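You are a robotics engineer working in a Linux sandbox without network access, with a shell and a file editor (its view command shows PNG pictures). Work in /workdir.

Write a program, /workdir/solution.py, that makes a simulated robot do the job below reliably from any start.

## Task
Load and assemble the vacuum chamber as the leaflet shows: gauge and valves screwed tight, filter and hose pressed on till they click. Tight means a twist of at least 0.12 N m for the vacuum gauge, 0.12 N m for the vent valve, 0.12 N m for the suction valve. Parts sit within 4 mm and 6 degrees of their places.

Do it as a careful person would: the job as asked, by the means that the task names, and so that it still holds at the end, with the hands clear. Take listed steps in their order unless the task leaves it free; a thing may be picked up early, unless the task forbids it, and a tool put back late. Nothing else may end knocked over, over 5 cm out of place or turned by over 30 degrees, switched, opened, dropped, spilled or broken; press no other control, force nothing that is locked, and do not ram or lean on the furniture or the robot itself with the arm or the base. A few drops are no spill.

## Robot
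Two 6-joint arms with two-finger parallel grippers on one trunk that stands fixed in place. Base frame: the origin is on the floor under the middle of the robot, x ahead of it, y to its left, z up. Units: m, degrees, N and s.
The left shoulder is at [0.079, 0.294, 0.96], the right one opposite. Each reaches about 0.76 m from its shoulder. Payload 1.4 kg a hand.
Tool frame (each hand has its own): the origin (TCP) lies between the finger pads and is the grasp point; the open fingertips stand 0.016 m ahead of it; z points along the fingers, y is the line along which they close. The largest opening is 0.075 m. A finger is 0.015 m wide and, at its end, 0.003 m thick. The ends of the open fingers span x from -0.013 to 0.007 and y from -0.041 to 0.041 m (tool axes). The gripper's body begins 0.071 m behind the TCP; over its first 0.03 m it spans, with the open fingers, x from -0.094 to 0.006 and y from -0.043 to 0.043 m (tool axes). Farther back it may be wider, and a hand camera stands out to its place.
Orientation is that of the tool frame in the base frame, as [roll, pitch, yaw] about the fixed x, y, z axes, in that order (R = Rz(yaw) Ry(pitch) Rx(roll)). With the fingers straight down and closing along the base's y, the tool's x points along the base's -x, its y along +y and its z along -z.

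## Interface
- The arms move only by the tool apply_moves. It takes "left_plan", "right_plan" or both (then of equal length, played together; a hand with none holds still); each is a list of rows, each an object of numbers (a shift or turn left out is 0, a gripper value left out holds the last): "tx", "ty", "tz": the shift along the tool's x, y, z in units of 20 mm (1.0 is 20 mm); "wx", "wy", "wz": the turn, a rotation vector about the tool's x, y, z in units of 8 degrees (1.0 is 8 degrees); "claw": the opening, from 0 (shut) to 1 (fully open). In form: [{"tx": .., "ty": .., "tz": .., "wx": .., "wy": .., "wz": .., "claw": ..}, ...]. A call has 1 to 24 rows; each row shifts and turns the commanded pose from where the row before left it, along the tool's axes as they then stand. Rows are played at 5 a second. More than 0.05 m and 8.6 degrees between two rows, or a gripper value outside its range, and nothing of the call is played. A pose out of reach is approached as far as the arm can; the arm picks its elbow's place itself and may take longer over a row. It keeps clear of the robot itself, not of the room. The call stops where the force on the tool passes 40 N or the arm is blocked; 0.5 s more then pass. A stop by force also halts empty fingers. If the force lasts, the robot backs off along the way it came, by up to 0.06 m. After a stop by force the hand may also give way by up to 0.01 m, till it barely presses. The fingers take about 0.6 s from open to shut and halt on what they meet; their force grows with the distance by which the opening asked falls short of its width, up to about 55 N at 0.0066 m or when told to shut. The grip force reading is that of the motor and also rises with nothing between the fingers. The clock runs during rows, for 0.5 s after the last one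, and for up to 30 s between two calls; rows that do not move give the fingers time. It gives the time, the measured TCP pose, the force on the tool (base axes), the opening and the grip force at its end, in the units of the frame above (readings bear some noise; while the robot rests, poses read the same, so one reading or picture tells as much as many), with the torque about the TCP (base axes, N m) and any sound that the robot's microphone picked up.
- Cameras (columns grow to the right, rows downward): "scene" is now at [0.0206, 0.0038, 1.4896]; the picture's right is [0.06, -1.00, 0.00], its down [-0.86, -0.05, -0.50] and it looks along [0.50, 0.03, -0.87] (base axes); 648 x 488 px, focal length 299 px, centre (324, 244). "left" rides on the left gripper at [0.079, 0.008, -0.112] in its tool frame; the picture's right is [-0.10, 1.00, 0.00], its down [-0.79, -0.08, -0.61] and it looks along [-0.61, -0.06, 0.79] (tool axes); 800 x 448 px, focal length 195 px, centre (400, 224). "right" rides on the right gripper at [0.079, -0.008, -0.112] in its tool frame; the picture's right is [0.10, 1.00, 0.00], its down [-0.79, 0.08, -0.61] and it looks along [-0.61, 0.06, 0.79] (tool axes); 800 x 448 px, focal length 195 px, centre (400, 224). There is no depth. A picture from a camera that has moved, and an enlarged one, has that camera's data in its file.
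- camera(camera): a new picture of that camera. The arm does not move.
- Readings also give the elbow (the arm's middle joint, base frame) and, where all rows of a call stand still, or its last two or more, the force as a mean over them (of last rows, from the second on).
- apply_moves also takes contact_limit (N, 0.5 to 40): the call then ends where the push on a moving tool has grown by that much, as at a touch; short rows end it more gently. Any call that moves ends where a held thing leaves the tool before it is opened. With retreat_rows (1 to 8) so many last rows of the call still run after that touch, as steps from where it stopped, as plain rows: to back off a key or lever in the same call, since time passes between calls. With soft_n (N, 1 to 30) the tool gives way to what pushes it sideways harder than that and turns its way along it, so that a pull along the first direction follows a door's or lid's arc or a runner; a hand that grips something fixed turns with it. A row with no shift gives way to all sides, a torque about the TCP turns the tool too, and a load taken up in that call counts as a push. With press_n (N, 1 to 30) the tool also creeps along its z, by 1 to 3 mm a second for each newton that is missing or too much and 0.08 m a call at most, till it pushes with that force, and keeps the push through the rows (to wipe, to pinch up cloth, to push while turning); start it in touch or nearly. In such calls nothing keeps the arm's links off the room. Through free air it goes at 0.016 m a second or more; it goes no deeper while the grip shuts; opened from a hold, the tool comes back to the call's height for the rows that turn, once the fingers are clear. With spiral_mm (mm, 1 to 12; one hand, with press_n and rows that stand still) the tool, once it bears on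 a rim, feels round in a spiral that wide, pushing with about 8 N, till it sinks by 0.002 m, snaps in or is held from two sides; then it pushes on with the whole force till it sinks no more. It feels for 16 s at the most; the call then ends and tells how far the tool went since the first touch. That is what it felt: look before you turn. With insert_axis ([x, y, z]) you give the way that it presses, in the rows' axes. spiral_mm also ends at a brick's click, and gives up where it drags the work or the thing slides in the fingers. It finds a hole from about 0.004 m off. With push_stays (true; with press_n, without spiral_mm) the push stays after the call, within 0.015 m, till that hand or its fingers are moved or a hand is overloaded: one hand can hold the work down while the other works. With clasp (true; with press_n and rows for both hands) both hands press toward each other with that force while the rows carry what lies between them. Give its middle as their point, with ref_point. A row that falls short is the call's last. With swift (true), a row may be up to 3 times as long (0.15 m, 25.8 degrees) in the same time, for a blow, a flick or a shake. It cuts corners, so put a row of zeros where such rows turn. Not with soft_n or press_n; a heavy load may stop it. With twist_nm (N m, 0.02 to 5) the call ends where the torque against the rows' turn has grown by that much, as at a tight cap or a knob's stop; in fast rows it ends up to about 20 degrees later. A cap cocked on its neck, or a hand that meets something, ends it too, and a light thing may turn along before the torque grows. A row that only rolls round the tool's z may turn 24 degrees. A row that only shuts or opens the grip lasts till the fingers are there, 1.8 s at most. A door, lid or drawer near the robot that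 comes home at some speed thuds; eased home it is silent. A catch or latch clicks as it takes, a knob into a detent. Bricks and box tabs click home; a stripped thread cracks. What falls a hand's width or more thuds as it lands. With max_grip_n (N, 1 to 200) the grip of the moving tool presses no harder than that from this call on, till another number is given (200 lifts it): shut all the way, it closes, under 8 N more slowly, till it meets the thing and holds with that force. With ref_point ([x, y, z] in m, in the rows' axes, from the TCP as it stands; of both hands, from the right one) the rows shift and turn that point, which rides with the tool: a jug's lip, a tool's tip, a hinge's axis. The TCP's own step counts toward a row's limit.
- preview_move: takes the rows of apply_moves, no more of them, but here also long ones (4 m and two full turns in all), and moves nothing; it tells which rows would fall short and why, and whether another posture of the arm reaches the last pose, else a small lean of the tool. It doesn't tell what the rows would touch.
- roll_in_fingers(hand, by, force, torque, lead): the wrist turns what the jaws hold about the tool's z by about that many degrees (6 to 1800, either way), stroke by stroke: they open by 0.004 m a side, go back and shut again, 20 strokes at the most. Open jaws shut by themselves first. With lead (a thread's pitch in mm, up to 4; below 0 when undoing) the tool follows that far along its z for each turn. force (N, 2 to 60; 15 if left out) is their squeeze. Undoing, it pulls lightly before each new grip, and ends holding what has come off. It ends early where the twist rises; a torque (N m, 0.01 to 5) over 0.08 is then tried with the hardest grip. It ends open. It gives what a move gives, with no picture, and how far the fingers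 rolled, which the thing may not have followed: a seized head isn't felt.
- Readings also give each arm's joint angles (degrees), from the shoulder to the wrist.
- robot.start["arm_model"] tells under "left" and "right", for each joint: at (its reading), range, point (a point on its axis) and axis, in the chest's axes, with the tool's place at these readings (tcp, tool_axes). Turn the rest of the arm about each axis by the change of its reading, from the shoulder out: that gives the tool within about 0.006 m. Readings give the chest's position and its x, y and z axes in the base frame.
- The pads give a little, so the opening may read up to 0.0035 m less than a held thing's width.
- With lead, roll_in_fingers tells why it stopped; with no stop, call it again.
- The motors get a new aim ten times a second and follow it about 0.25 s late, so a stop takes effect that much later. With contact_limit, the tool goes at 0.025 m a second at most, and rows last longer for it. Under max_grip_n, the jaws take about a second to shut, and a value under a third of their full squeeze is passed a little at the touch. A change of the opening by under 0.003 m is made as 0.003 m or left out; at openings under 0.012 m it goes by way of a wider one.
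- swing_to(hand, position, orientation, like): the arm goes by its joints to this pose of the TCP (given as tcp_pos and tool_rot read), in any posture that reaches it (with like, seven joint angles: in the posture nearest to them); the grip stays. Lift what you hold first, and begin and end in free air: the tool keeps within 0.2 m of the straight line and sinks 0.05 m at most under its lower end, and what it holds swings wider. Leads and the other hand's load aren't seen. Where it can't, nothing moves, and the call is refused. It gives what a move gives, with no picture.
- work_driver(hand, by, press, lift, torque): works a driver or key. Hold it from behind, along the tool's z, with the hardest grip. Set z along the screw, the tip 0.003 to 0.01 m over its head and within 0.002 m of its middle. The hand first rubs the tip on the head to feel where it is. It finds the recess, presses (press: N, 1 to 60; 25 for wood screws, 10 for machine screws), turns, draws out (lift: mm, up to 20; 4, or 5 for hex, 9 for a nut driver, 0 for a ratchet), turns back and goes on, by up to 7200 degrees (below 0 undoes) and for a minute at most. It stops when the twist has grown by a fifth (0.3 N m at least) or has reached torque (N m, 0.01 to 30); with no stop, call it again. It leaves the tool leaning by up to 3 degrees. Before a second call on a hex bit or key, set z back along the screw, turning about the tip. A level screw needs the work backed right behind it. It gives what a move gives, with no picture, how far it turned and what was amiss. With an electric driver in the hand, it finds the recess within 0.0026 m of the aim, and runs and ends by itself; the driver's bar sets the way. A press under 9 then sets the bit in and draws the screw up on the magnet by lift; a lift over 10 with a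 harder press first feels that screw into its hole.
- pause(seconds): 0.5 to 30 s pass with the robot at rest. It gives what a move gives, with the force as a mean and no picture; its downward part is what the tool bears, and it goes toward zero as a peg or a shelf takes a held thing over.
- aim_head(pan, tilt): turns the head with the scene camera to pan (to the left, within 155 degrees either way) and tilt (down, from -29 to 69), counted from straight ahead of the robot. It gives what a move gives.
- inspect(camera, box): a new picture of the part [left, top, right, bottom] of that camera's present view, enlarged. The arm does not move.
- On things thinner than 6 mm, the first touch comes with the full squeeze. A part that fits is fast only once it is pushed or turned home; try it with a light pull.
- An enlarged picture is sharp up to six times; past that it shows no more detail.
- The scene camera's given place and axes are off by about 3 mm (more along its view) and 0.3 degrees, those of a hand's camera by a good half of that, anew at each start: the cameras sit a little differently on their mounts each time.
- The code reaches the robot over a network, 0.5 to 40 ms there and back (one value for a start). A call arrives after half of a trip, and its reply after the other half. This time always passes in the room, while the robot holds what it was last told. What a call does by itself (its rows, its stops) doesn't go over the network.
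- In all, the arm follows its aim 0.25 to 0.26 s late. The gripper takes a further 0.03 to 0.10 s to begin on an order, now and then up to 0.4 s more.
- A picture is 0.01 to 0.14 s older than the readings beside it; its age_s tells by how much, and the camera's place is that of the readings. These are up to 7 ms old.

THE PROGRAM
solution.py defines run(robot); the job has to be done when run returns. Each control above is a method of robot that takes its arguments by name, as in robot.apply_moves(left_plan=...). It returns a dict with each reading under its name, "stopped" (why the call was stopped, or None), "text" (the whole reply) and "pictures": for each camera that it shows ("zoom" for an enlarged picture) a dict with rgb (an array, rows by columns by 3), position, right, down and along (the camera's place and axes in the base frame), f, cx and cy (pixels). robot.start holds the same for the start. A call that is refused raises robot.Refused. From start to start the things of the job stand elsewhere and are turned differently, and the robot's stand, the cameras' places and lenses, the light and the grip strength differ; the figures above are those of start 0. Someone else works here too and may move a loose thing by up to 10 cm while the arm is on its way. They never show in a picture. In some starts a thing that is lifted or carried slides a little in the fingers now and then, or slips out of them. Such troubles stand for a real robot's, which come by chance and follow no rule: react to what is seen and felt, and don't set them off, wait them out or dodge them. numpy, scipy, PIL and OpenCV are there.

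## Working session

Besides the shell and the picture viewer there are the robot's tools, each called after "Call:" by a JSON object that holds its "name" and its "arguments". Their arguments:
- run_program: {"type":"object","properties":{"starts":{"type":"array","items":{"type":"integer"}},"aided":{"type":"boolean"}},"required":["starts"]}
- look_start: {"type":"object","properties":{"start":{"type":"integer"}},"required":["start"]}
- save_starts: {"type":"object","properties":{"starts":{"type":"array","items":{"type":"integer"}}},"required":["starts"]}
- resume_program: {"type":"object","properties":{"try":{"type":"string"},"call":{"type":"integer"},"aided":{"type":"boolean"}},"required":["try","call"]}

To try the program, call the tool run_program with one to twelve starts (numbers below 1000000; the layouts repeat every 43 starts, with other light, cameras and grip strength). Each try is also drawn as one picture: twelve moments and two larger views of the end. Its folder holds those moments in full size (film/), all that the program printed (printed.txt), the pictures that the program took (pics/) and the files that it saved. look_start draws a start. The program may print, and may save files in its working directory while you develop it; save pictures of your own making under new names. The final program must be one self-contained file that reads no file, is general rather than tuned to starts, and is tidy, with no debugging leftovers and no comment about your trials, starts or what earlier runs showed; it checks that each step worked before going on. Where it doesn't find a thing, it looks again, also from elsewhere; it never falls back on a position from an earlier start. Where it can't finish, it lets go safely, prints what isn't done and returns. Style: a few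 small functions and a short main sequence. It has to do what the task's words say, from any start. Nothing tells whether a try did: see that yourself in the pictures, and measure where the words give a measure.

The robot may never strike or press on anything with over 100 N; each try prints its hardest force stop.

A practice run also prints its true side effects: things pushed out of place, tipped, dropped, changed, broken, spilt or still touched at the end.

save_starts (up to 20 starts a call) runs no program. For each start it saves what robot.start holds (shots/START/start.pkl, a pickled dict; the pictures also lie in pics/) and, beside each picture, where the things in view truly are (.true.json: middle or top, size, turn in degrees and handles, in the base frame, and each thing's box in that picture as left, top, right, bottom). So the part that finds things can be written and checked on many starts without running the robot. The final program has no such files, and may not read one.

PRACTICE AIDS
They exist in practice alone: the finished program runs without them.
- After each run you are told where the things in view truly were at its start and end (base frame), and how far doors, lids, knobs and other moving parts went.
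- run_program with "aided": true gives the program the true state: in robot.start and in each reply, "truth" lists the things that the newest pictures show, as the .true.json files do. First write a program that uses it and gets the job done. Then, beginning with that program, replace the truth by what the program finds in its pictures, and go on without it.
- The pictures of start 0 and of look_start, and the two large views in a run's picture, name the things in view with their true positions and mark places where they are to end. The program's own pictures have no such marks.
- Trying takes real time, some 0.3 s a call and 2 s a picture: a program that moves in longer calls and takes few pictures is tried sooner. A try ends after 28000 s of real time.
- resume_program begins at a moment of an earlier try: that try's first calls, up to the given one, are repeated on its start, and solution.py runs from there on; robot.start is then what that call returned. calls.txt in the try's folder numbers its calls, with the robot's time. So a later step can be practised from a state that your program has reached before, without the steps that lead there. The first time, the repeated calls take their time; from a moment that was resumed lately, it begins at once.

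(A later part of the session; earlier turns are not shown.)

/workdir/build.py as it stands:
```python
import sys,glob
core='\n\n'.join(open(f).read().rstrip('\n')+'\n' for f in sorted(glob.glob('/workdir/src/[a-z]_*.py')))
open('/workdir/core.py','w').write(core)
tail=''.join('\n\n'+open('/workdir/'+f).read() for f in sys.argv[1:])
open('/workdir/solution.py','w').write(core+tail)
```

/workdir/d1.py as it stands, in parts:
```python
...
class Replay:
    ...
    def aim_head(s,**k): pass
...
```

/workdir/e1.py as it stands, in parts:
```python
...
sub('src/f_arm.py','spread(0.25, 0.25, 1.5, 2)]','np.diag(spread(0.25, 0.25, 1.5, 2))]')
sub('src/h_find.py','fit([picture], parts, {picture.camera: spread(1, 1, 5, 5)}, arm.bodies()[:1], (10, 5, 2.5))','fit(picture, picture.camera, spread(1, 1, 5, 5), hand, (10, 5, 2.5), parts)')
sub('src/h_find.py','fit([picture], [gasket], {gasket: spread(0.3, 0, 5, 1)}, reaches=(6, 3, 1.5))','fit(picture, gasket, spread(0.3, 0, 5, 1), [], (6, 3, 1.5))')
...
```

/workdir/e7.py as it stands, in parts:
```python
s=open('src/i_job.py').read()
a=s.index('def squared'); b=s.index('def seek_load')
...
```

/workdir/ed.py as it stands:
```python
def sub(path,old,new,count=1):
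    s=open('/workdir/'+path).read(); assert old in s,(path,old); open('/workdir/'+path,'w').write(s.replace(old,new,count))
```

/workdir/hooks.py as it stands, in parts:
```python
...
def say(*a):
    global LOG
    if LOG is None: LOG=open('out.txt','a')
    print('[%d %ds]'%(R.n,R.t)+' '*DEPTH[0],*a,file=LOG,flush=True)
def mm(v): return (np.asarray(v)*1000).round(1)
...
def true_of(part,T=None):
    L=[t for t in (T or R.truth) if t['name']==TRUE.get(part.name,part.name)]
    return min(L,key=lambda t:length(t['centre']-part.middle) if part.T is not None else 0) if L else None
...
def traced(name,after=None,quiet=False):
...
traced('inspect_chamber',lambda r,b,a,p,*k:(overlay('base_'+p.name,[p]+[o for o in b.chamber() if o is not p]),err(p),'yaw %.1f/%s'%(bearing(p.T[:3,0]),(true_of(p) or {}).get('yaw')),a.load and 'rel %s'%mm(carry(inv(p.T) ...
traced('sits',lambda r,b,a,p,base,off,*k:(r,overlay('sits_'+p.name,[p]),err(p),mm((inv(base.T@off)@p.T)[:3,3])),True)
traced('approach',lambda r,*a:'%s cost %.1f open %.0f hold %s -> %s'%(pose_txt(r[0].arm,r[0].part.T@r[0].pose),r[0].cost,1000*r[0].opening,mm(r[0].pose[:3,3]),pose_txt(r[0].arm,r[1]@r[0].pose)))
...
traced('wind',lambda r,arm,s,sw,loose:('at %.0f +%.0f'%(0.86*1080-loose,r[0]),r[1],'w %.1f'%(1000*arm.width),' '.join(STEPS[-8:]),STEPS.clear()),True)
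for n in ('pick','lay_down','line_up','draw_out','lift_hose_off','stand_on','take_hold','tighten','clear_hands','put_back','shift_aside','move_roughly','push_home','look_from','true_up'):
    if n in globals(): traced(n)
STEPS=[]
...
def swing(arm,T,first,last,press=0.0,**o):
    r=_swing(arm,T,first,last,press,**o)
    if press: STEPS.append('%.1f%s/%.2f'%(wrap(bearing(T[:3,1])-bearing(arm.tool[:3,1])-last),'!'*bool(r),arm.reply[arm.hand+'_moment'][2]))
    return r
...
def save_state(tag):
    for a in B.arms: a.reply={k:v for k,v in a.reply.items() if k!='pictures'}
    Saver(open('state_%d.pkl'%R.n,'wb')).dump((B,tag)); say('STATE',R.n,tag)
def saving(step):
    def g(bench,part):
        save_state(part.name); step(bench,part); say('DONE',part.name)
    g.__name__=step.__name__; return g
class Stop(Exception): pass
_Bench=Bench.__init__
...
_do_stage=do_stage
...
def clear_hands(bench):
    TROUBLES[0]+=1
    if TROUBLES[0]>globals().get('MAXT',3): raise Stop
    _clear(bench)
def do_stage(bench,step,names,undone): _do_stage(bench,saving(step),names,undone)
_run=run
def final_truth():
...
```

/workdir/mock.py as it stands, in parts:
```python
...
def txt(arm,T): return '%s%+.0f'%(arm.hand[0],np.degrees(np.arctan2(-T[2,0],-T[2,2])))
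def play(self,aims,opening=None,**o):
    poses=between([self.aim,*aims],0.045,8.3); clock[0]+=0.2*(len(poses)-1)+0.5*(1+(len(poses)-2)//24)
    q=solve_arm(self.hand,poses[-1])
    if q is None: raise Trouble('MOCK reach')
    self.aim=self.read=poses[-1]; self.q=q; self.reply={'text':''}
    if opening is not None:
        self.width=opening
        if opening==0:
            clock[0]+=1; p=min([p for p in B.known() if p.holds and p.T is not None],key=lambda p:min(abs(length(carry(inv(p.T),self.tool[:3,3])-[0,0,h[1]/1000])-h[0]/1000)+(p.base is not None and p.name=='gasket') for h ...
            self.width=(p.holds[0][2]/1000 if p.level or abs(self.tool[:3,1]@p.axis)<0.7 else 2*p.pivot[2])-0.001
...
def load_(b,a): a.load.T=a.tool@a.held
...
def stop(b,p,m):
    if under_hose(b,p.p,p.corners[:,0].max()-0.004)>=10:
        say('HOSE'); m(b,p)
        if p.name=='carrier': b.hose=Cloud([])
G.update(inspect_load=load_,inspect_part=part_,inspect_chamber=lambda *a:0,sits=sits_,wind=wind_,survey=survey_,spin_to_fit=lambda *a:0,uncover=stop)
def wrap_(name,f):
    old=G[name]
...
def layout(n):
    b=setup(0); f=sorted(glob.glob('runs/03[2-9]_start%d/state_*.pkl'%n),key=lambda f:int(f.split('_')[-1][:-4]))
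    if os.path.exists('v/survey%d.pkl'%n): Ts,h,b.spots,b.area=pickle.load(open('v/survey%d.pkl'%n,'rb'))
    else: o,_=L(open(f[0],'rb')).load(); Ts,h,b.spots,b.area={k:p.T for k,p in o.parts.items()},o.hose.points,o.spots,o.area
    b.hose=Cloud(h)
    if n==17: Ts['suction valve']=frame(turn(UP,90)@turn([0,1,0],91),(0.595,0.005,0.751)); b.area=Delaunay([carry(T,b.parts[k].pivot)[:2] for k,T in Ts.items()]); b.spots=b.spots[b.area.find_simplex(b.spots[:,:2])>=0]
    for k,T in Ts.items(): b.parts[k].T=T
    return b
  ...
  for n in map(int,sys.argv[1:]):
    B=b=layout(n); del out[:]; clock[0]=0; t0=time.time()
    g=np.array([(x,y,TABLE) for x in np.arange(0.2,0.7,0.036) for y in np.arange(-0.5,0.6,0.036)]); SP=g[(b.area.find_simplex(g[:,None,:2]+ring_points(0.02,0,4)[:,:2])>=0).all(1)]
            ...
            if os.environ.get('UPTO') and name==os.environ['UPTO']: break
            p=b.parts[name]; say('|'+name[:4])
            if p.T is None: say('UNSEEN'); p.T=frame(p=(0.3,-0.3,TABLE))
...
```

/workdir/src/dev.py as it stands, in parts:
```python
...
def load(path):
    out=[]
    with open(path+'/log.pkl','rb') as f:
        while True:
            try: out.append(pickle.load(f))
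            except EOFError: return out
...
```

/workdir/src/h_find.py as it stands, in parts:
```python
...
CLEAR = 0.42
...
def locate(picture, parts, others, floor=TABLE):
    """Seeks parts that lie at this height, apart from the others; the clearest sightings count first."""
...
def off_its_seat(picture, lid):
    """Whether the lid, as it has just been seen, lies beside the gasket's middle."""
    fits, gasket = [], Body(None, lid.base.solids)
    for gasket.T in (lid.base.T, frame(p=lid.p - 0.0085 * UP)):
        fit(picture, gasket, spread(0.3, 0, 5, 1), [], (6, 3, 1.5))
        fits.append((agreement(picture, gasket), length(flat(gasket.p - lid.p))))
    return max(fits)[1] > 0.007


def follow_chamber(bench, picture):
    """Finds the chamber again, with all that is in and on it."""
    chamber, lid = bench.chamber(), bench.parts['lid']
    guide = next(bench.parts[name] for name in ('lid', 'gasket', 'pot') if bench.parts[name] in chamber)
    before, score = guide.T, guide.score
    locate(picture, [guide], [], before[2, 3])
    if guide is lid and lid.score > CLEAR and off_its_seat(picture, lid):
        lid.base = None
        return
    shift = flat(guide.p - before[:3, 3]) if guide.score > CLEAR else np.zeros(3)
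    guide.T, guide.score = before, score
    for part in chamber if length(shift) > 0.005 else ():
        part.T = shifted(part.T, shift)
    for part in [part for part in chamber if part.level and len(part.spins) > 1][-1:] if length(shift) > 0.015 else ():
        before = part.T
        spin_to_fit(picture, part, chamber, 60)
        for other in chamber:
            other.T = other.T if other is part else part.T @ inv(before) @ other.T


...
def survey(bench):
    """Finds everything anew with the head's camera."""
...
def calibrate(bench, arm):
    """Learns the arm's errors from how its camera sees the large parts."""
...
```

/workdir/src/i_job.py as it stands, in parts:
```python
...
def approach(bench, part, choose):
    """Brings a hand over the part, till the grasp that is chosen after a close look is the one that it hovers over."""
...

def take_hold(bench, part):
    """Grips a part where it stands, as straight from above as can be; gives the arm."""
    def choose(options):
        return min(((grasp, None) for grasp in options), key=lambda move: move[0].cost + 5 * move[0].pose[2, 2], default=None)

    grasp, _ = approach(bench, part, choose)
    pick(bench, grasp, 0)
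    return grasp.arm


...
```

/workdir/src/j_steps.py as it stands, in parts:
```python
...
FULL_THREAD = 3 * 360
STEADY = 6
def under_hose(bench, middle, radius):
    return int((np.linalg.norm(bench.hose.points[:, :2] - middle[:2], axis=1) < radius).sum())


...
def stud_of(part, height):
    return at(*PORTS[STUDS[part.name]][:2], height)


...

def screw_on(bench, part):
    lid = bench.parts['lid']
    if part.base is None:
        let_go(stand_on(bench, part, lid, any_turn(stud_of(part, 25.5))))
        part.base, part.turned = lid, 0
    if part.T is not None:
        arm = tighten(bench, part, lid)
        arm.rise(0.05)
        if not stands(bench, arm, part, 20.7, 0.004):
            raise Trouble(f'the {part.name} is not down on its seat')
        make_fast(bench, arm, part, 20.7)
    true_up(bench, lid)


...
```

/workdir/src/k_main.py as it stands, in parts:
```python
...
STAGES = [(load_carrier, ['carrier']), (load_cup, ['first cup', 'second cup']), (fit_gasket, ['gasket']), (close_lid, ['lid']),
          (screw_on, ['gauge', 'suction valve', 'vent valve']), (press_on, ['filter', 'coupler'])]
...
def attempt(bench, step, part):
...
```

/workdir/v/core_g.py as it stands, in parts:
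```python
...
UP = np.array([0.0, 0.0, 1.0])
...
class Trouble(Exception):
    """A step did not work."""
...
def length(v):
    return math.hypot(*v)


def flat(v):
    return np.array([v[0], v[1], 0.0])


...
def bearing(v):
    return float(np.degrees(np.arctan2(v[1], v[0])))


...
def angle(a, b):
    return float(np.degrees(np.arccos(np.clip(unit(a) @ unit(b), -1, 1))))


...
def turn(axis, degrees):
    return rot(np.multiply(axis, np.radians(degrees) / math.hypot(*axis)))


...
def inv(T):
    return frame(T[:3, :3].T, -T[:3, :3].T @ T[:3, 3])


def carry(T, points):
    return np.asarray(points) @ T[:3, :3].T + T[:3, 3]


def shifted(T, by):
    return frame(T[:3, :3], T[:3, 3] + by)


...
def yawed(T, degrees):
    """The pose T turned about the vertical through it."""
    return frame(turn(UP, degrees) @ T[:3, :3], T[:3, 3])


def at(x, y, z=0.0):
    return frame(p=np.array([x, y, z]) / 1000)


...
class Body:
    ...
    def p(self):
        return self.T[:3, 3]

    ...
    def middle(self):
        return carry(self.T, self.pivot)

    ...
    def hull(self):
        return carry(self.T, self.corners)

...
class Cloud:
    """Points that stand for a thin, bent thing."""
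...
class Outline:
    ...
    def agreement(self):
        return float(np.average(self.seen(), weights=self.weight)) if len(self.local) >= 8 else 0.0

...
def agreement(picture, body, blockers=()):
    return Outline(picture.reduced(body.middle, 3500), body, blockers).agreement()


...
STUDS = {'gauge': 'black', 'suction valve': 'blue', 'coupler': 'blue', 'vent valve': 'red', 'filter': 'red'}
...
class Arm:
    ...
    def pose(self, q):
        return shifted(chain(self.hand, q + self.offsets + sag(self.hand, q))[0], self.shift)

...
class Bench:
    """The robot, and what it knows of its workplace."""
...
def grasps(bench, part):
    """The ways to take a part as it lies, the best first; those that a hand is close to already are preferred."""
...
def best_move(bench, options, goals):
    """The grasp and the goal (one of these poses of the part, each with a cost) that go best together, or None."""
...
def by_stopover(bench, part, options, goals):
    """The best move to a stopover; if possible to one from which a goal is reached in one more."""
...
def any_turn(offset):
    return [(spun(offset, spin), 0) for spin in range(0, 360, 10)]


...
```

View /workdir/v/m.jpg

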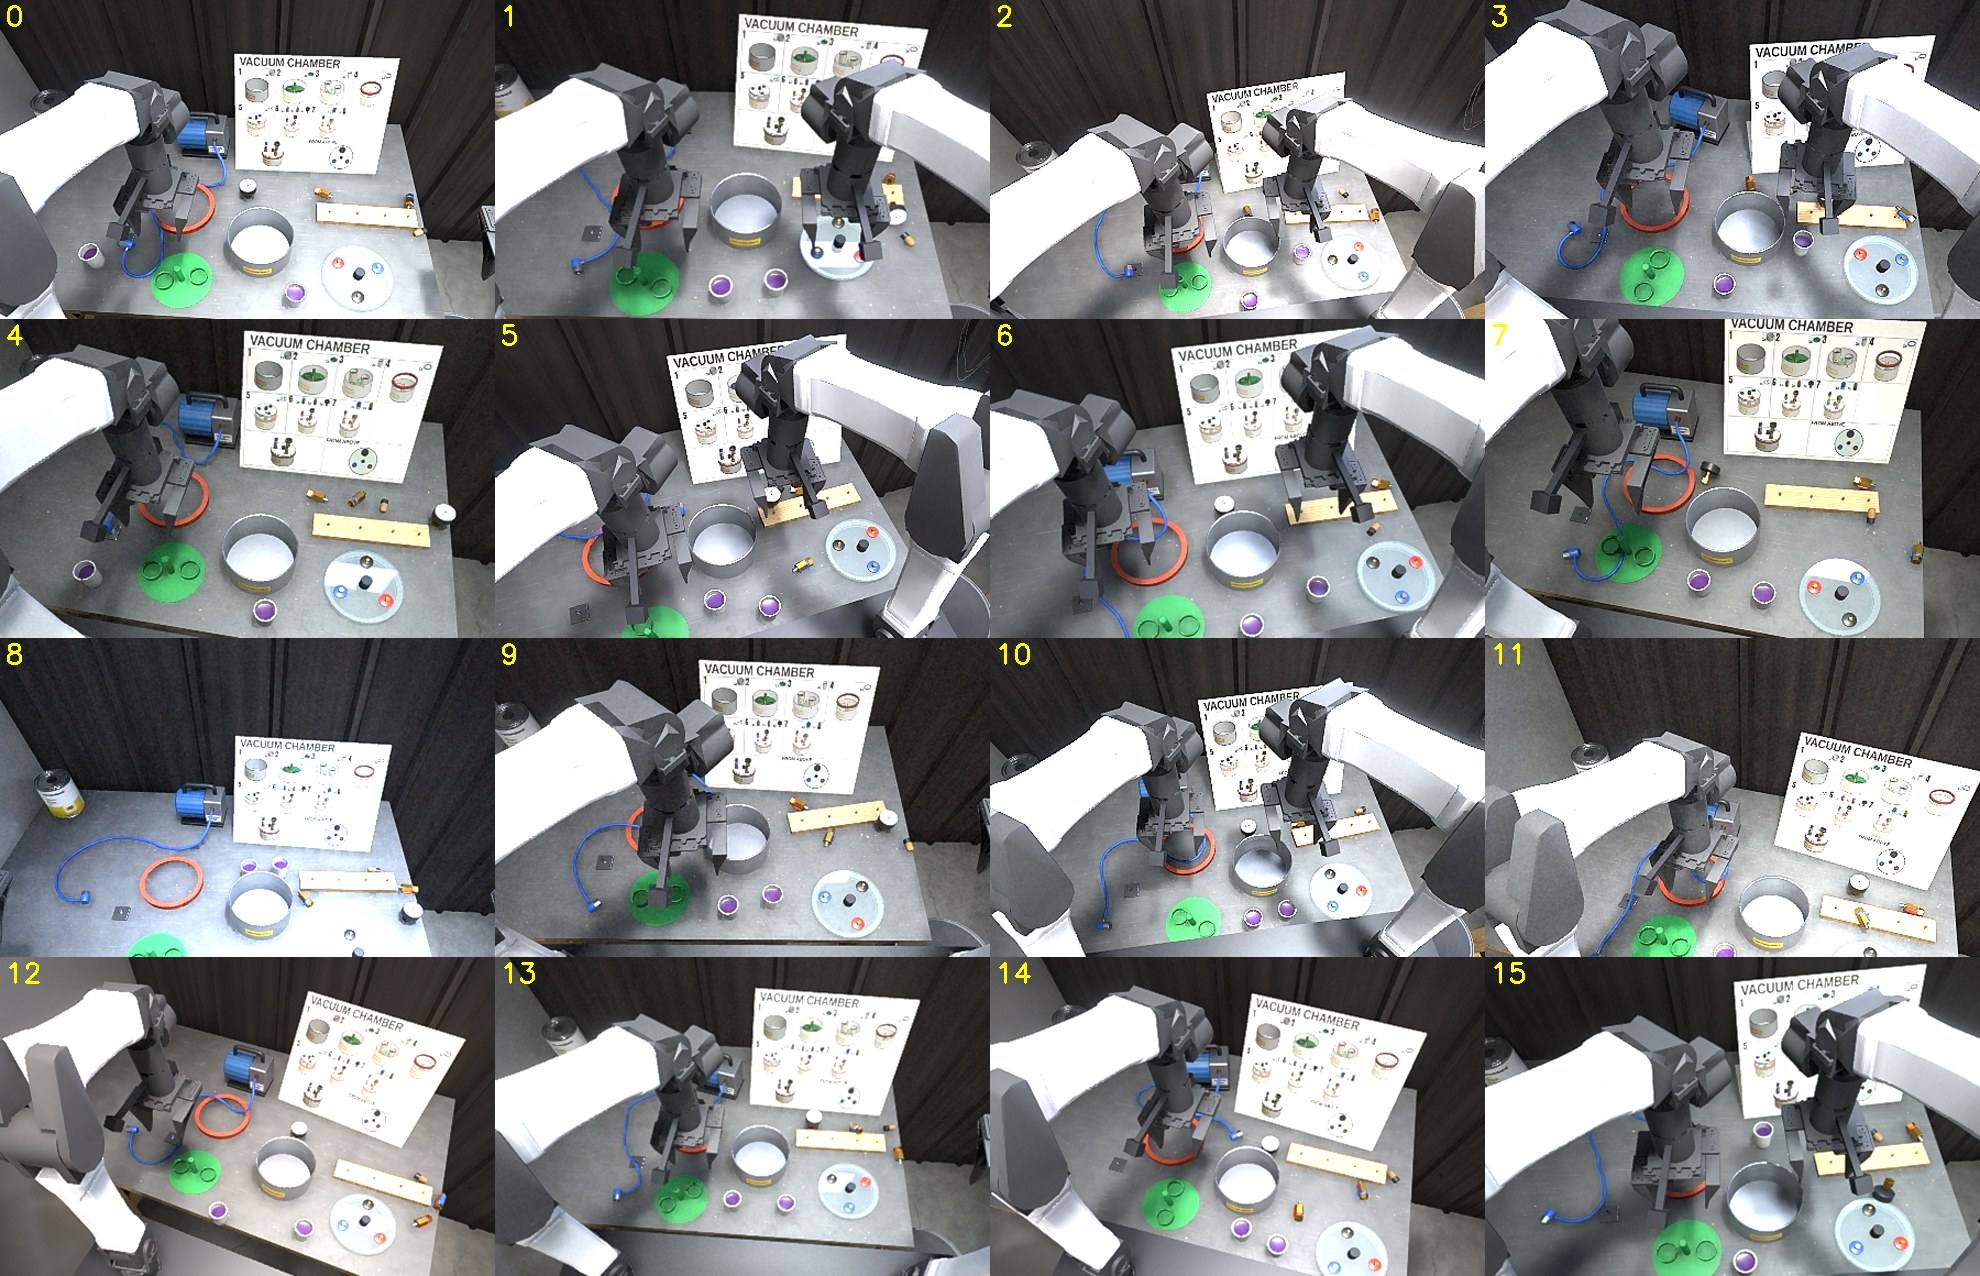

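View /workdir/v/m2.jpg

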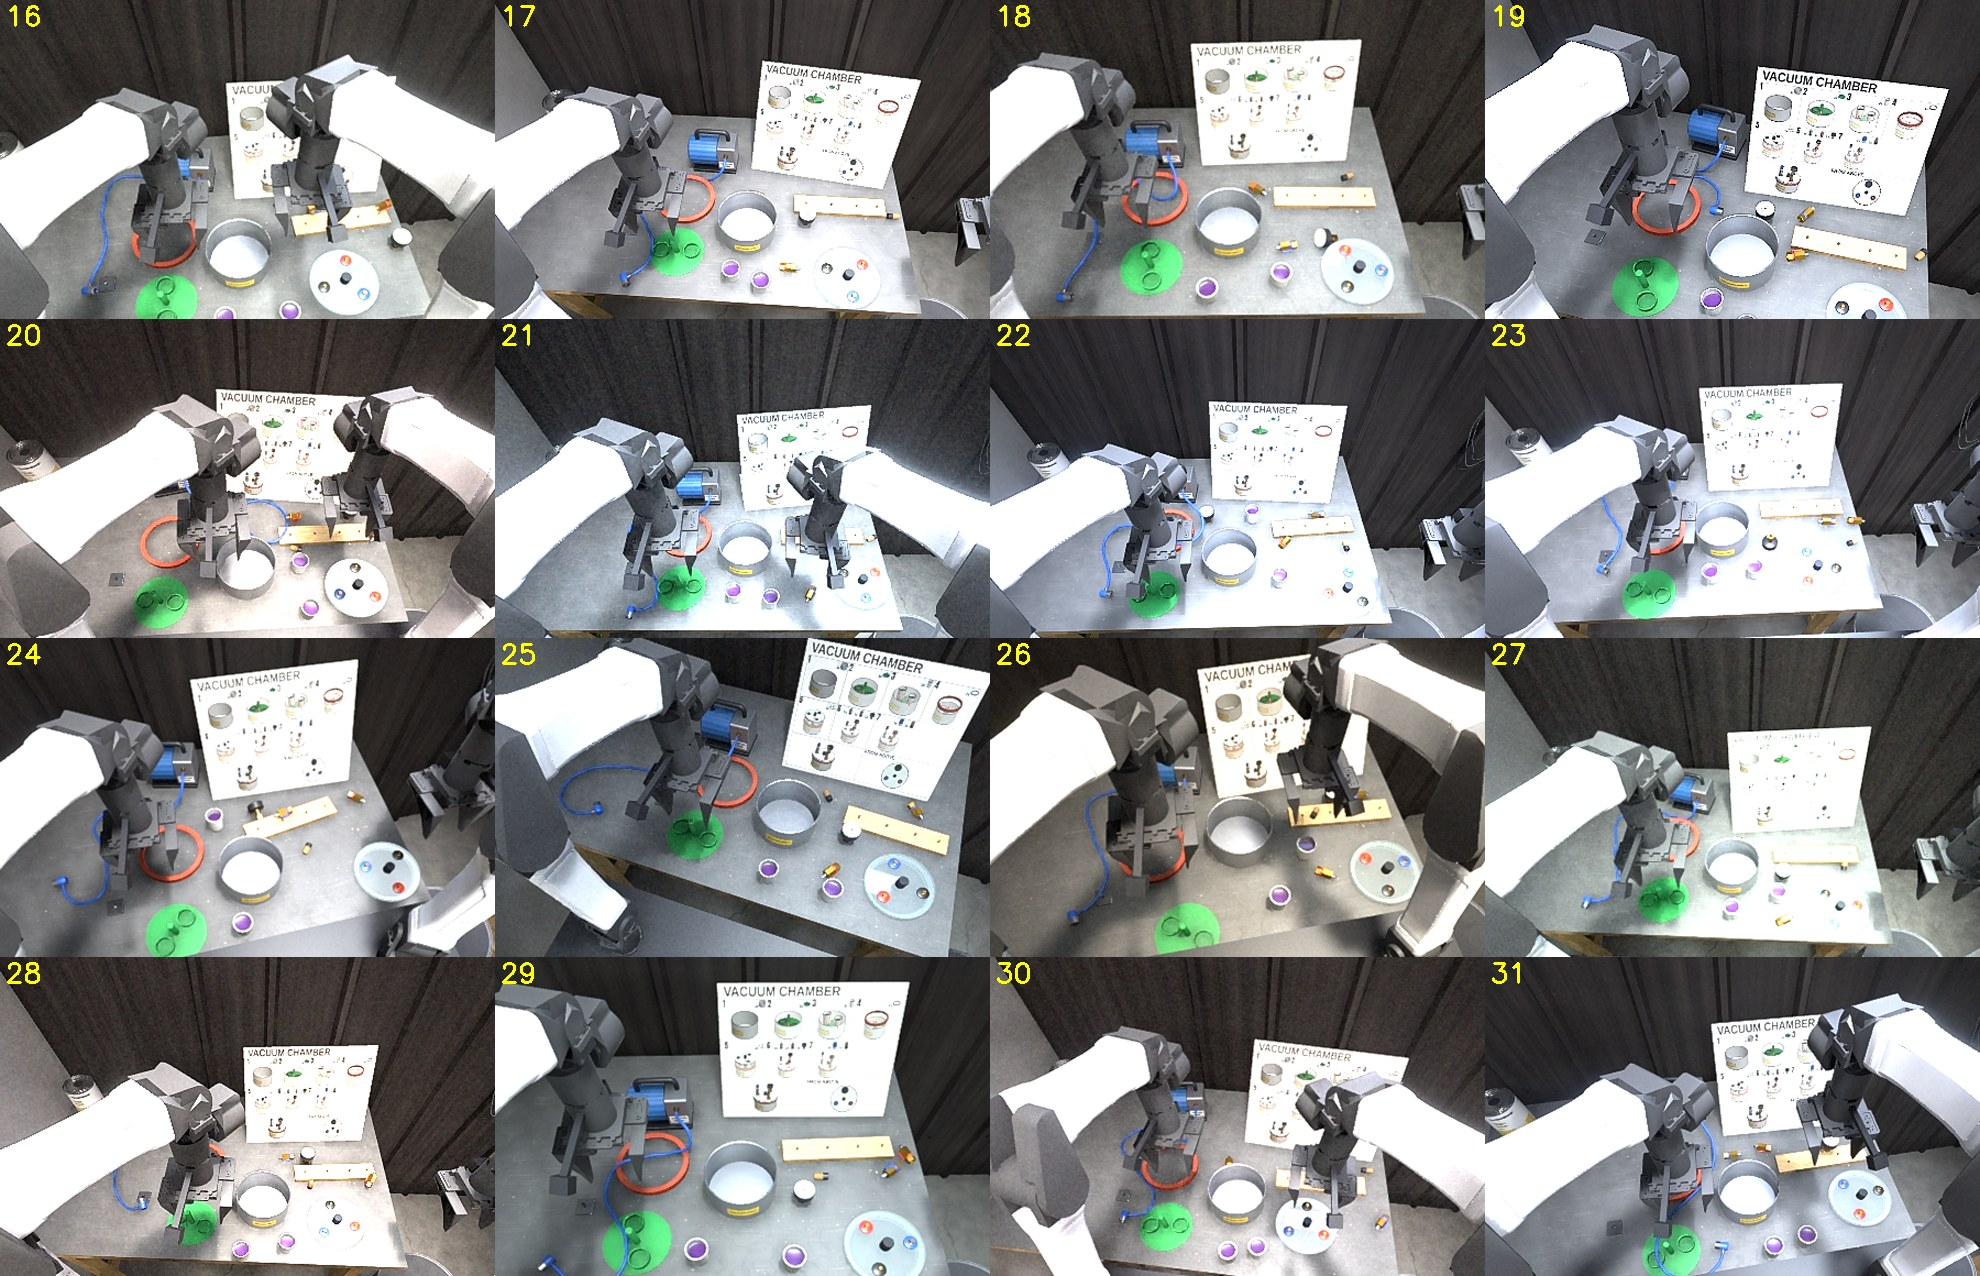

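```bash
cd /workdir && python - <<'E'
from ed import sub
sub('src/i_job.py','''        if tilt is not None and (evidence > 0.8 * part.sharp or agreement(picture, part, blockers) > (0.5 if part.level else 0.62) and part.sharp == np.inf):
            break
    if agreement(picture, part, blockers) < 0.3:''','''        clear = agreement(picture, part, blockers)
        if (part.level or len(found) > 1) and (evidence > 0.8 * part.sharp or clear > (0.5 if part.level else 0.62)):
            break
    if clear < 0.3:''')
sub('src/i_job.py','''def take_hold(bench, part):
    """Grips a part where it stands, as straight from above as can be; gives the arm."""
    def choose(options):
        return min(((grasp, None) for grasp in options), key=lambda move: move[0].cost + 5 * move[0].pose[2, 2], default=None)

    grasp, _ = approach(bench, part, choose)
''','''def from_above(options):
    return min(((grasp, None) for grasp in options), key=lambda move: move[0].cost + 5 * move[0].pose[2, 2], default=None)


def take_hold(bench, part):
    """Grips a part where it stands; gives the arm."""
    grasp, _ = approach(bench, part, from_above)
''')
sub('src/j_steps.py','''def screw_on(bench, part):
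    lid = bench.parts['lid']
    if not part.base and (angle(part.axis, UP) > 15 or length(carry(inv(lid.T @ stud_of(part, STANDING)), part.p) * [1, 1, 0.5]) > 0.012):
''','''def on_its_stud(bench, part, lid):
    """Whether a fitting stands on its stud already; to pull it off might lift the lid."""
    if length(part.middle - carry(lid.T @ stud_of(part, STANDING), part.pivot)) < 0.05:
        with suppress(OutOfReach):
            approach(bench, part, from_above)
    miss = carry(inv(lid.T @ stud_of(part, STANDING)), part.p)
    return angle(part.axis, UP) < 15 and length(miss * [1, 1, 0.5]) < 0.012 and part.turned < 1.5 * FULL_THREAD


def screw_on(bench, part):
    lid = bench.parts['lid']
    if not part.base and not on_its_stud(bench, part, lid):
''')
sub('src/h_find.py','''    if guide is lid and lid.score > CLEAR and off_its_seat(picture, lid):
        lid.base = None
        return
''','''    if guide is lid and off_its_seat(picture, lid):
        lid.base = None
        return
''')
sub('src/h_find.py','''    """Whether the lid, as it has just been seen, lies beside the gasket's middle."""
''','''    """Whether the lid, as it has just been seen, lies beside the gasket's middle; or, if it has not been seen there, on the bench."""
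    if lid.score <= CLEAR:
        locate(picture, [lid], [])
        return lid.score > CLEAR
''')
s=open('src/k_main.py').read()
s=s.replace('''(bring_forward, SCREWED + PRESSED),
          (fit_gasket, ['gasket']), (close_lid''','''(bring_forward, [*SCREWED, 'filter']), (fit_gasket, ['gasket']),
          (bring_forward, ['coupler']), (close_lid''')
s=s.replace('''(press_on, PRESSED)]
''','''(press_on, PRESSED)]
PATIENCE_S = 2400
''')
s=s[:s.index('def do_stage')]+'''def do_stage(bench, step, names):
    """Does a step for each of its parts; after a mishap it looks at everything anew, and the part goes to the end of the line."""
    line, optional = list(names), step is bring_forward
    for _ in range(len(names) + (3 if optional else 5 + 4 * len(names))):
        try:
            attempt(bench, step, bench.parts[line[0]])
        except Exception as trouble:
            print(trouble)
            if max(arm.reply['time_s'] for arm in bench.arms) > PATIENCE_S:
                break
            line.append(line[0])
            clear_hands(bench)
            survey(bench)
        if not (line := line[1:]):
            return
    if not optional:
        raise Trouble('too many mishaps')
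    clear_hands(bench)


def run(robot):
    bench = Bench(robot)
    try:
        robot.aim_head(pan=0, tilt=60)
        survey(bench)
        for arm in bench.arms:
            calibrate(bench, arm)
        for step, names in STAGES:
            if 'gauge' in names:
                survey(bench)
            do_stage(bench, step, names)
    except Exception as trouble:
        undone = [part.name for part in bench.parts.values() if part.holds and not (part.base and (part.level or part.T is None))]
        print(f'{trouble}; not done: {", ".join(undone) or "squaring the lid"}')
    clear_hands(bench)
'''
open('src/k_main.py','w').write(s)

# hooks
s=open('hooks.py').read()
s=s.replace("class Stop(Exception): pass","class Stop(BaseException): pass\n_print=print\ndef print(*a,**k):\n    _print(*a,**k)\n    if a and isinstance(a[0],Exception):\n        say('MISHAP',a[0],'/'.join(f.name for f in traceback.extract_tb(a[0].__traceback__) if f.name!='g'))\n        if not isinstance(a[0],Trouble): say(traceback.format_exc())")
s=s.replace("'look_from','true_up'):","'look_from','true_up','start_thread','lead_hose_away'):")
s=s.replace("def do_stage(bench,step,names,undone): _do_stage(bench,saving(step),names,undone)\n","_attempt=attempt\ndef attempt(bench,step,part):\n    save_state(part.name); _attempt(bench,step,part); say('FWD' if step is bring_forward else 'DONE',part.name,'cpu',round(time.process_time()))\n")
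s=s.replace("traced('sits',","def true_rel(a,lid):\n    t,l=true_of(a.load),true_of(lid)\n    return mm(turn(UP,-bearing(lid.T[:3,0]))@(np.array(t['centre'])-l['centre'])+[0,0,0.0205-a.load.pivot[2]]-stud_of(a.load,0)[:3,3])\ntraced('inspect_place',lambda r,b,a,p,*k:a.load.name in STUDS and 'foot %s true %s'%(mm(carry(inv(p.T@stud_of(a.load,0)),a.load.p)),true_rel(a,p)),True)\ntraced('sits',")
s=s.replace("if press: STEPS","if press==STEADY: STEPS")
open('hooks.py','w').write(s)
s=open('mock.py').read()
s=s.replace("inspect_chamber=lambda *a:0,","inspect_chamber=lambda *a:0,inspect_place=lambda b,a,*k:load_(b,a),")
s=s.replace("self.reply={'text':''}","self.reply={'text':'','time_s':0}")
s=s.replace("say('|'+name[:4])","say(('|' if step is not bring_forward else '~')+name[:4])")
s=s.replace("""    if under_hose(b,p.p,p.corners[:,0].max()-0.004)>=10:
        say('HOSE'); m(b,p)
""","""    if under_hose(b,p.p,p.corners[:,0].max()-0.004)>=10:
        say('HOSE')
        try: m(b,p)
        except OutOfReach: say('LEAD'); lead_hose_away(b,p); b.hose=Cloud([])
""")
s=s.replace("'runs/03[2-9]_start%d/state_*.pkl'%n","'runs/03[2-5]_start%d/state_*.pkl'%n")
open('mock.py','w').write(s)
E
python build.py && grep -n "time_s" src/dev.py | head -3; (timeout 500 python mock.py 3 19 31 > v/mk1.txt 2>&1 &  timeout 500 python mock.py 2 6 5 > v/mk2.txt 2>&1; wait); cat v/mk1.txt v/mk2.txt
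```

```text
16:            r=fn(**k); self.n+=1; self.last=r; self.t=r.get('time_s',self.t)
3 122s/852s |carr l-0 >-0 |firs r-0 >+0 |seco l-0 >-0 ~gaug ~suct ~vent l+14 _ ~filt |gask l+10 >+10 ~coup |lid r-10 >-10 |gaug r+22 >+20 |suct r-18 _ r+41 >-50 |vent l+41 >-50 l+10 |filt r-8 _ r+42 >-50 r+10 |coup l+28 >-60
19 136s/905s |carr l+0 >-0 |firs l-10 >-10 |seco l-10 >-10 ~gaug l+21 ^ ~suct ~vent r-2 _ ~filt |gask l+10 >+10 ~coup l+29 _ |lid r+30 >+30 |gaug l-10 >-10 |suct r-10 _ l+41 >-50 |vent l+41 >-50 l+10 |filt r-3 _ l+42 >-50 l+30 |coup l+40 >-50
Traceback (most recent call last):
  File "/workdir/mock.py", line 35, in stop
    try: m(b,p)
         ~^^^^^
  File "/workdir/core.py", line 1778, in lift_hose_off
    raise OutOfReach(f'no hand can take the hose off the {part.name}')
core.OutOfReach: no hand can take the hose off the carrier

During handling of the above exception, another exception occurred:

Traceback (most recent call last):
  File "/workdir/mock.py", line 71, in <module>
    try: attempt(b,step,p)
         ~~~~~~~^^^^^^^^^^
  File "/workdir/core.py", line 2070, in attempt
    step(bench, part)
    ~~~~^^^^^^^^^^^^^
  File "/workdir/core.py", line 1806, in load_carrier
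    uncover(bench, carrier, lift_hose_off)
    ~~~~~~~^^^^^^^^^^^^^^^^^^^^^^^^^^^^^^^
  File "/workdir/mock.py", line 36, in stop
    except OutOfReach: say('LEAD'); lead_hose_away(b,p); b.hose=Cloud([])
                                    ~~~~~~~~~~~~~~^^^^^
  File "/workdir/core.py", line 1784, in lead_hose_away
    look_for(bench, coupler)
    ~~~~~~~~^^^^^^^^^^^^^^^^
  File "/workdir/core.py", line 1406, in look_for
    search(bench, look_from(bench, arm, x, y), [part], [TABLE, *perches(part)])
                  ~~~~~~~~~^^^^^^^^^^^^^^^^^^
  File "/workdir/core.py", line 1397, in look_from
    return scan(bench.robot, arm.hand, Body(arm.tool @ arm.eye))
  File "/workdir/core.py", line 1278, in scan
    wide = Picture.of(robot.camera(camera=name)['pictures'][name])
                      ~~~~~~~~~~~~~~~~~~~~~~~~~~~~~~~~~~~~~^^^^^^
KeyError: 'left'
2 122s/716s |carr r+0 >+0 |firs r-10 >-10 |seco r-10 >-10 ~gaug ~suct r+9 _ ~vent ~filt |gask l+10 >+10 ~coup |lid r-0 >-0 |gaug rough r+20 [ 0.6  -0.16  0.76] open 68 to [ 0.35 -0.28  0.76] SHIFTED rough r-0 [ 0.34 -0.28  0.76] open 68 to [ 0.34 -0.36  0.76] FAIL(attempt/screw_on/start_thread/bring/fetch/approach: no hand can take the gauge toward its place) |suct r+41 >-50 |vent r+30 >-60 r+10 |filt r+11 _ r+42 >-50 r-20 |coup l+30 >-60
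6 218s/919s |carr r+0 >-0 |firs r-10 >-10 |seco r-10 >-10 ~gaug r+11 ^ ~suct ~vent ~filt |gask HOSE l+10 l+10 >+10 ~coup |lid r-0 >-0 |gaug r+10 >+10 |suct r-4 _ r-1 _ r+41 >-50 |vent r+30 _ r+41 >-50 r+10 |filt r-3 _ r+42 >-50 r-20 |coup rough l-30 [0.21 0.21 0.76] open 32 to [0.5  0.08 0.76] SHIFTED l-15 _ l+30 >-60
5 118s/817s |carr r+10 >+10 |firs r-0 >-0 |seco r-10 >-10 ~gaug ~suct ~vent ~filt |gask HOSE l+10 l+10 >+10 ~coup r+30 _ |lid r-0 >-0 |gaug r-8 >-10 |suct l+41 >-50 |vent r+41 >-50 r+10 |filt r+6 _ r+42 >-50 r-20 |coup l+30 >-60
```

```bash
cd /workdir && sed -i "s/^    B=b=layout(n); del out\[:\]/    B=b=layout(n); [setattr(p,'score',1) for p in b.known()]; del out[:]/" mock.py && cat > dbg1.py <<'E'
from mock import *
import mock
b=mock.B=layout(2); P=b.parts
for n,T in (('carrier',at(0,0,6)),('first cup',at(42,0,10)),('second cup',at(-42,0,10)),('gasket',at(0,0,74.5)),('lid',at(0,0,83))): P[n].T=P['pot'].T@T; P[n].base=P['pot']
g=P['gauge']; print(g.T.round(3),angle(g.axis,UP),bearing(g.axis),P['pot'].p,P['holder'].p, g.hull[:,2].min())
goals=[(P['lid'].T@o,c) for o,c in any_turn(stud_of(g,25.5))]
def show():
    o=grasps(b,g); print(len(o),[(txt(x.arm,g.T@x.pose),round(x.cost,1),round((x.pose[:3,1])[2],2)) for x in o[:12]]); print(best_move(b,o,goals) is not None, by_stopover(b,g,o,goals) is not None)
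show()
for yaw in (0,60,120,180,240,300):
    T0=g.T; g.T=shifted(yawed(T0,yaw),flat(np.array([0.35,-0.28,0])-g.middle)); show(); g.T=T0
E
python dbg1.py
```

```text
[[-0.961  0.277 -0.008  0.594]
 [ 0.277  0.961  0.002 -0.166]
 [ 0.008 -0.001 -1.     0.788]
 [ 0.     0.     0.     1.   ]] 179.53747995682048 168.8355906111069 [ 0.3632 -0.0681  0.74  ] [ 0.4673 -0.3318  0.74  ] 0.739600013032972
27 [('r+20', np.float64(2.3), np.float64(0.0)), ('r+20', np.float64(2.3), np.float64(0.0)), ('r+20', np.float64(2.3), np.float64(0.0)), ('r+20', np.float64(2.4), np.float64(0.0)), ('r+20', np.float64(2.4), np.float64(0.0)), ('r+30', np.float64(2.5), np.float64(0.0)), ('r+30', np.float64(2.5), np.float64(0.0)), ('r+30', np.float64(2.5), np.float64(0.0)), ('r+30', np.float64(2.5), np.float64(0.0)), ('r+30', np.float64(2.5), np.float64(0.0)), ('r+30', np.float64(2.5), np.float64(0.0)), ('r+30', np.float64(2.5), np.float64(0.0))]
False False
95 [('r-0', np.float64(2.1), np.float64(0.0)), ('r-0', np.float64(2.1), np.float64(0.0)), ('r-0', np.float64(2.1), np.float64(0.0)), ('r-0', np.float64(2.1), np.float64(0.0)), ('r-0', np.float64(2.1), np.float64(0.0)), ('r-0', np.float64(2.1), np.float64(0.0)), ('r-0', np.float64(2.1), np.float64(0.0)), ('r-0', np.float64(2.1), np.float64(0.0)), ('r+0', np.float64(2.1), np.float64(0.0)), ('r-0', np.float64(2.1), np.float64(0.0)), ('r-0', np.float64(2.1), np.float64(0.0)), ('r+0', np.float64(2.1), np.float64(0.0))]
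False False
95 [('r-0', np.float64(2.1), np.float64(0.0)), ('r-0', np.float64(2.1), np.float64(0.0)), ('r-0', np.float64(2.1), np.float64(0.0)), ('r+0', np.float64(2.1), np.float64(0.0)), ('r-0', np.float64(2.1), np.float64(0.0)), ('r-0', np.float64(2.1), np.float64(0.0)), ('r+0', np.float64(2.1), np.float64(0.0)), ('r-0', np.float64(2.1), np.float64(0.0)), ('r-0', np.float64(2.1), np.float64(0.0)), ('r+0', np.float64(2.1), np.float64(0.0)), ('r-0', np.float64(2.1), np.float64(0.0)), ('r-0', np.float64(2.1), np.float64(0.0))]
False False
95 [('r+0', np.float64(2.1), np.float64(0.0)), ('r-0', np.float64(2.1), np.float64(0.0)), ('r+0', np.float64(2.1), np.float64(0.0)), ('r+0', np.float64(2.1), np.float64(0.0)), ('r-0', np.float64(2.1), np.float64(0.0)), ('r+0', np.float64(2.1), np.float64(0.0)), ('r+0', np.float64(2.1), np.float64(0.0)), ('r-0', np.float64(2.1), np.float64(0.0)), ('r+0', np.float64(2.1), np.float64(0.0)), ('r-0', np.float64(2.1), np.float64(0.0)), ('r+0', np.float64(2.1), np.float64(0.0)), ('r-0', np.float64(2.1), np.float64(0.0))]
False False
95 [('r+0', np.float64(2.1), np.float64(0.0)), ('r+0', np.float64(2.1), np.float64(0.0)), ('r+0', np.float64(2.1), np.float64(0.0)), ('r+0', np.float64(2.1), np.float64(0.0)), ('r+0', np.float64(2.1), np.float64(0.0)), ('r+0', np.float64(2.1), np.float64(0.0)), ('r+0', np.float64(2.1), np.float64(0.0)), ('r+0', np.float64(2.1), np.float64(0.0)), ('r+0', np.float64(2.1), np.float64(0.0)), ('r-0', np.float64(2.1), np.float64(0.0)), ('r+0', np.float64(2.1), np.float64(0.0)), ('r+0', np.float64(2.1), np.float64(0.0))]
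False False
96 [('r+0', np.float64(2.1), np.float64(0.0)), ('r+0', np.float64(2.1), np.float64(0.0)), ('r+0', np.float64(2.1), np.float64(0.0)), ('r+0', np.float64(2.1), np.float64(0.0)), ('r-0', np.float64(2.1), np.float64(0.0)), ('r+0', np.float64(2.1), np.float64(0.0)), ('r+0', np.float64(2.1), np.float64(0.0)), ('r-0', np.float64(2.1), np.float64(0.0)), ('r+0', np.float64(2.1), np.float64(0.0)), ('r+0', np.float64(2.1), np.float64(0.0)), ('r-0', np.float64(2.1), np.float64(0.0)), ('r+0', np.float64(2.1), np.float64(0.0))]
False False
96 [('r+0', np.float64(2.1), np.float64(0.0)), ('r-0', np.float64(2.1), np.float64(0.0)), ('r-0', np.float64(2.1), np.float64(0.0)), ('r+0', np.float64(2.1), np.float64(0.0)), ('r-0', np.float64(2.1), np.float64(0.0)), ('r-0', np.float64(2.1), np.float64(0.0)), ('r+0', np.float64(2.1), np.float64(0.0)), ('r-0', np.float64(2.1), np.float64(0.0)), ('r-0', np.float64(2.1), np.float64(0.0)), ('r+0', np.float64(2.1), np.float64(0.0)), ('r-0', np.float64(2.1), np.float64(0.0)), ('r+0', np.float64(2.1), np.float64(0.0))]
False False
```

```bash
cd /workdir && python - <<'E'
from ed import sub
sub('src/g_plan.py','product((part.rests[0], part.rests[0] + 14),','product(range(part.rests[0], 107, 13 if part.rests[0] > 80 else 12),')
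sub('src/g_plan.py','range(part.rests[0], 107, 13 if part.rests[0] > 80 else 12)','range(part.rests[0], 107, 12)')
E
python build.py; (timeout 550 python mock.py 31 17 21 > v/mk1.txt 2>&1 &  timeout 550 python mock.py 2 20 25 > v/mk2.txt 2>&1; wait); cat v/mk1.txt v/mk2.txt
```

```text
31 144s/812s |carr HOSE LEAD rough l+0 [0.24 0.01 0.76] open 54 to [0.3  0.33 0.76] r+10 >+10 |firs r-10 >-10 |seco r-10 >-10 ~gaug ~suct ~vent ~filt |gask l+10 >+10 ~coup |lid r-0 >-0 |gaug r+3 >-0 |suct r+44 >-50 |vent r+11 _ r+41 >-50 r+10 |filt r+51 >-60 r-20 |coup l+32 >-60
17 105s/683s |carr HOSE rough l-20 [0.37 0.31 0.76] open 32 to [0.4  0.39 0.76] l+20 >+20 |firs l+10 >+10 |seco l-10 >-10 ~gaug ~suct FAIL(attempt/shift_aside: no hand can get at the suction valve) ~vent ~filt |gask l+10 >+10 ~coup |lid r+30 >+30 |gaug r+40 >+40 |suct FAIL(attempt/shift_aside: no hand can get at the suction valve) |vent r+43 >-50 l+10 |filt r+25 >-70 l+30 |coup l-15 _ l+30 >-60
21 109s/876s |carr HOSE rough l+30 [0.35 0.29 0.76] open 32 to [0.38 0.37 0.76] l+20 >+20 |firs r+20 >+20 |seco l+20 >+20 ~gaug ~suct ~vent ~filt |gask l+10 >+10 ~coup |lid r+30 >+30 |gaug r+41 >+40 |suct l+41 >-50 |vent r+35 _ r+41 >-50 l+20 |filt r+32 >-60 l+30 |coup l-15 _ l+40 >-50
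2 175s/843s |carr r+0 >+0 |firs r-10 >-10 |seco r-10 >-10 ~gaug ~suct r+9 _ ~vent ~filt |gask l+10 >+10 ~coup |lid r-0 >-0 |gaug r+40 _ r+7 >-60 |suct r+41 >-50 |vent r+30 >-60 r+10 |filt r+11 _ r+42 >-50 r-20 |coup l+30 >-60
20 158s/831s |carr l+0 >-0 |firs r+0 >+0 |seco l+10 >+10 ~gaug ~suct ~vent ~filt r+15 _ |gask l+10 >+10 ~coup |lid r+0 >-0 |gaug r+22 >+20 |suct r+40 >-50 |vent r+19 >-50 l+10 |filt l+42 >-50 r-10 |coup l+19 >-70
25 101s/847s |carr l+20 >+20 |firs l+10 >+10 |seco l-10 >-10 ~gaug ~suct ~vent ~filt rough r+40 [ 0.6  -0.01  0.76] open 54 to [0.36 0.18 0.76] SHIFTED |gask HOSE l+10 l+10 >+10 ~coup |lid r+30 >+30 |gaug l+31 >+30 |suct r+34 >-60 |vent l+41 >-50 l+10 |filt l-14 _ l+42 >-50 l+30 |coup l+27 >-60
```

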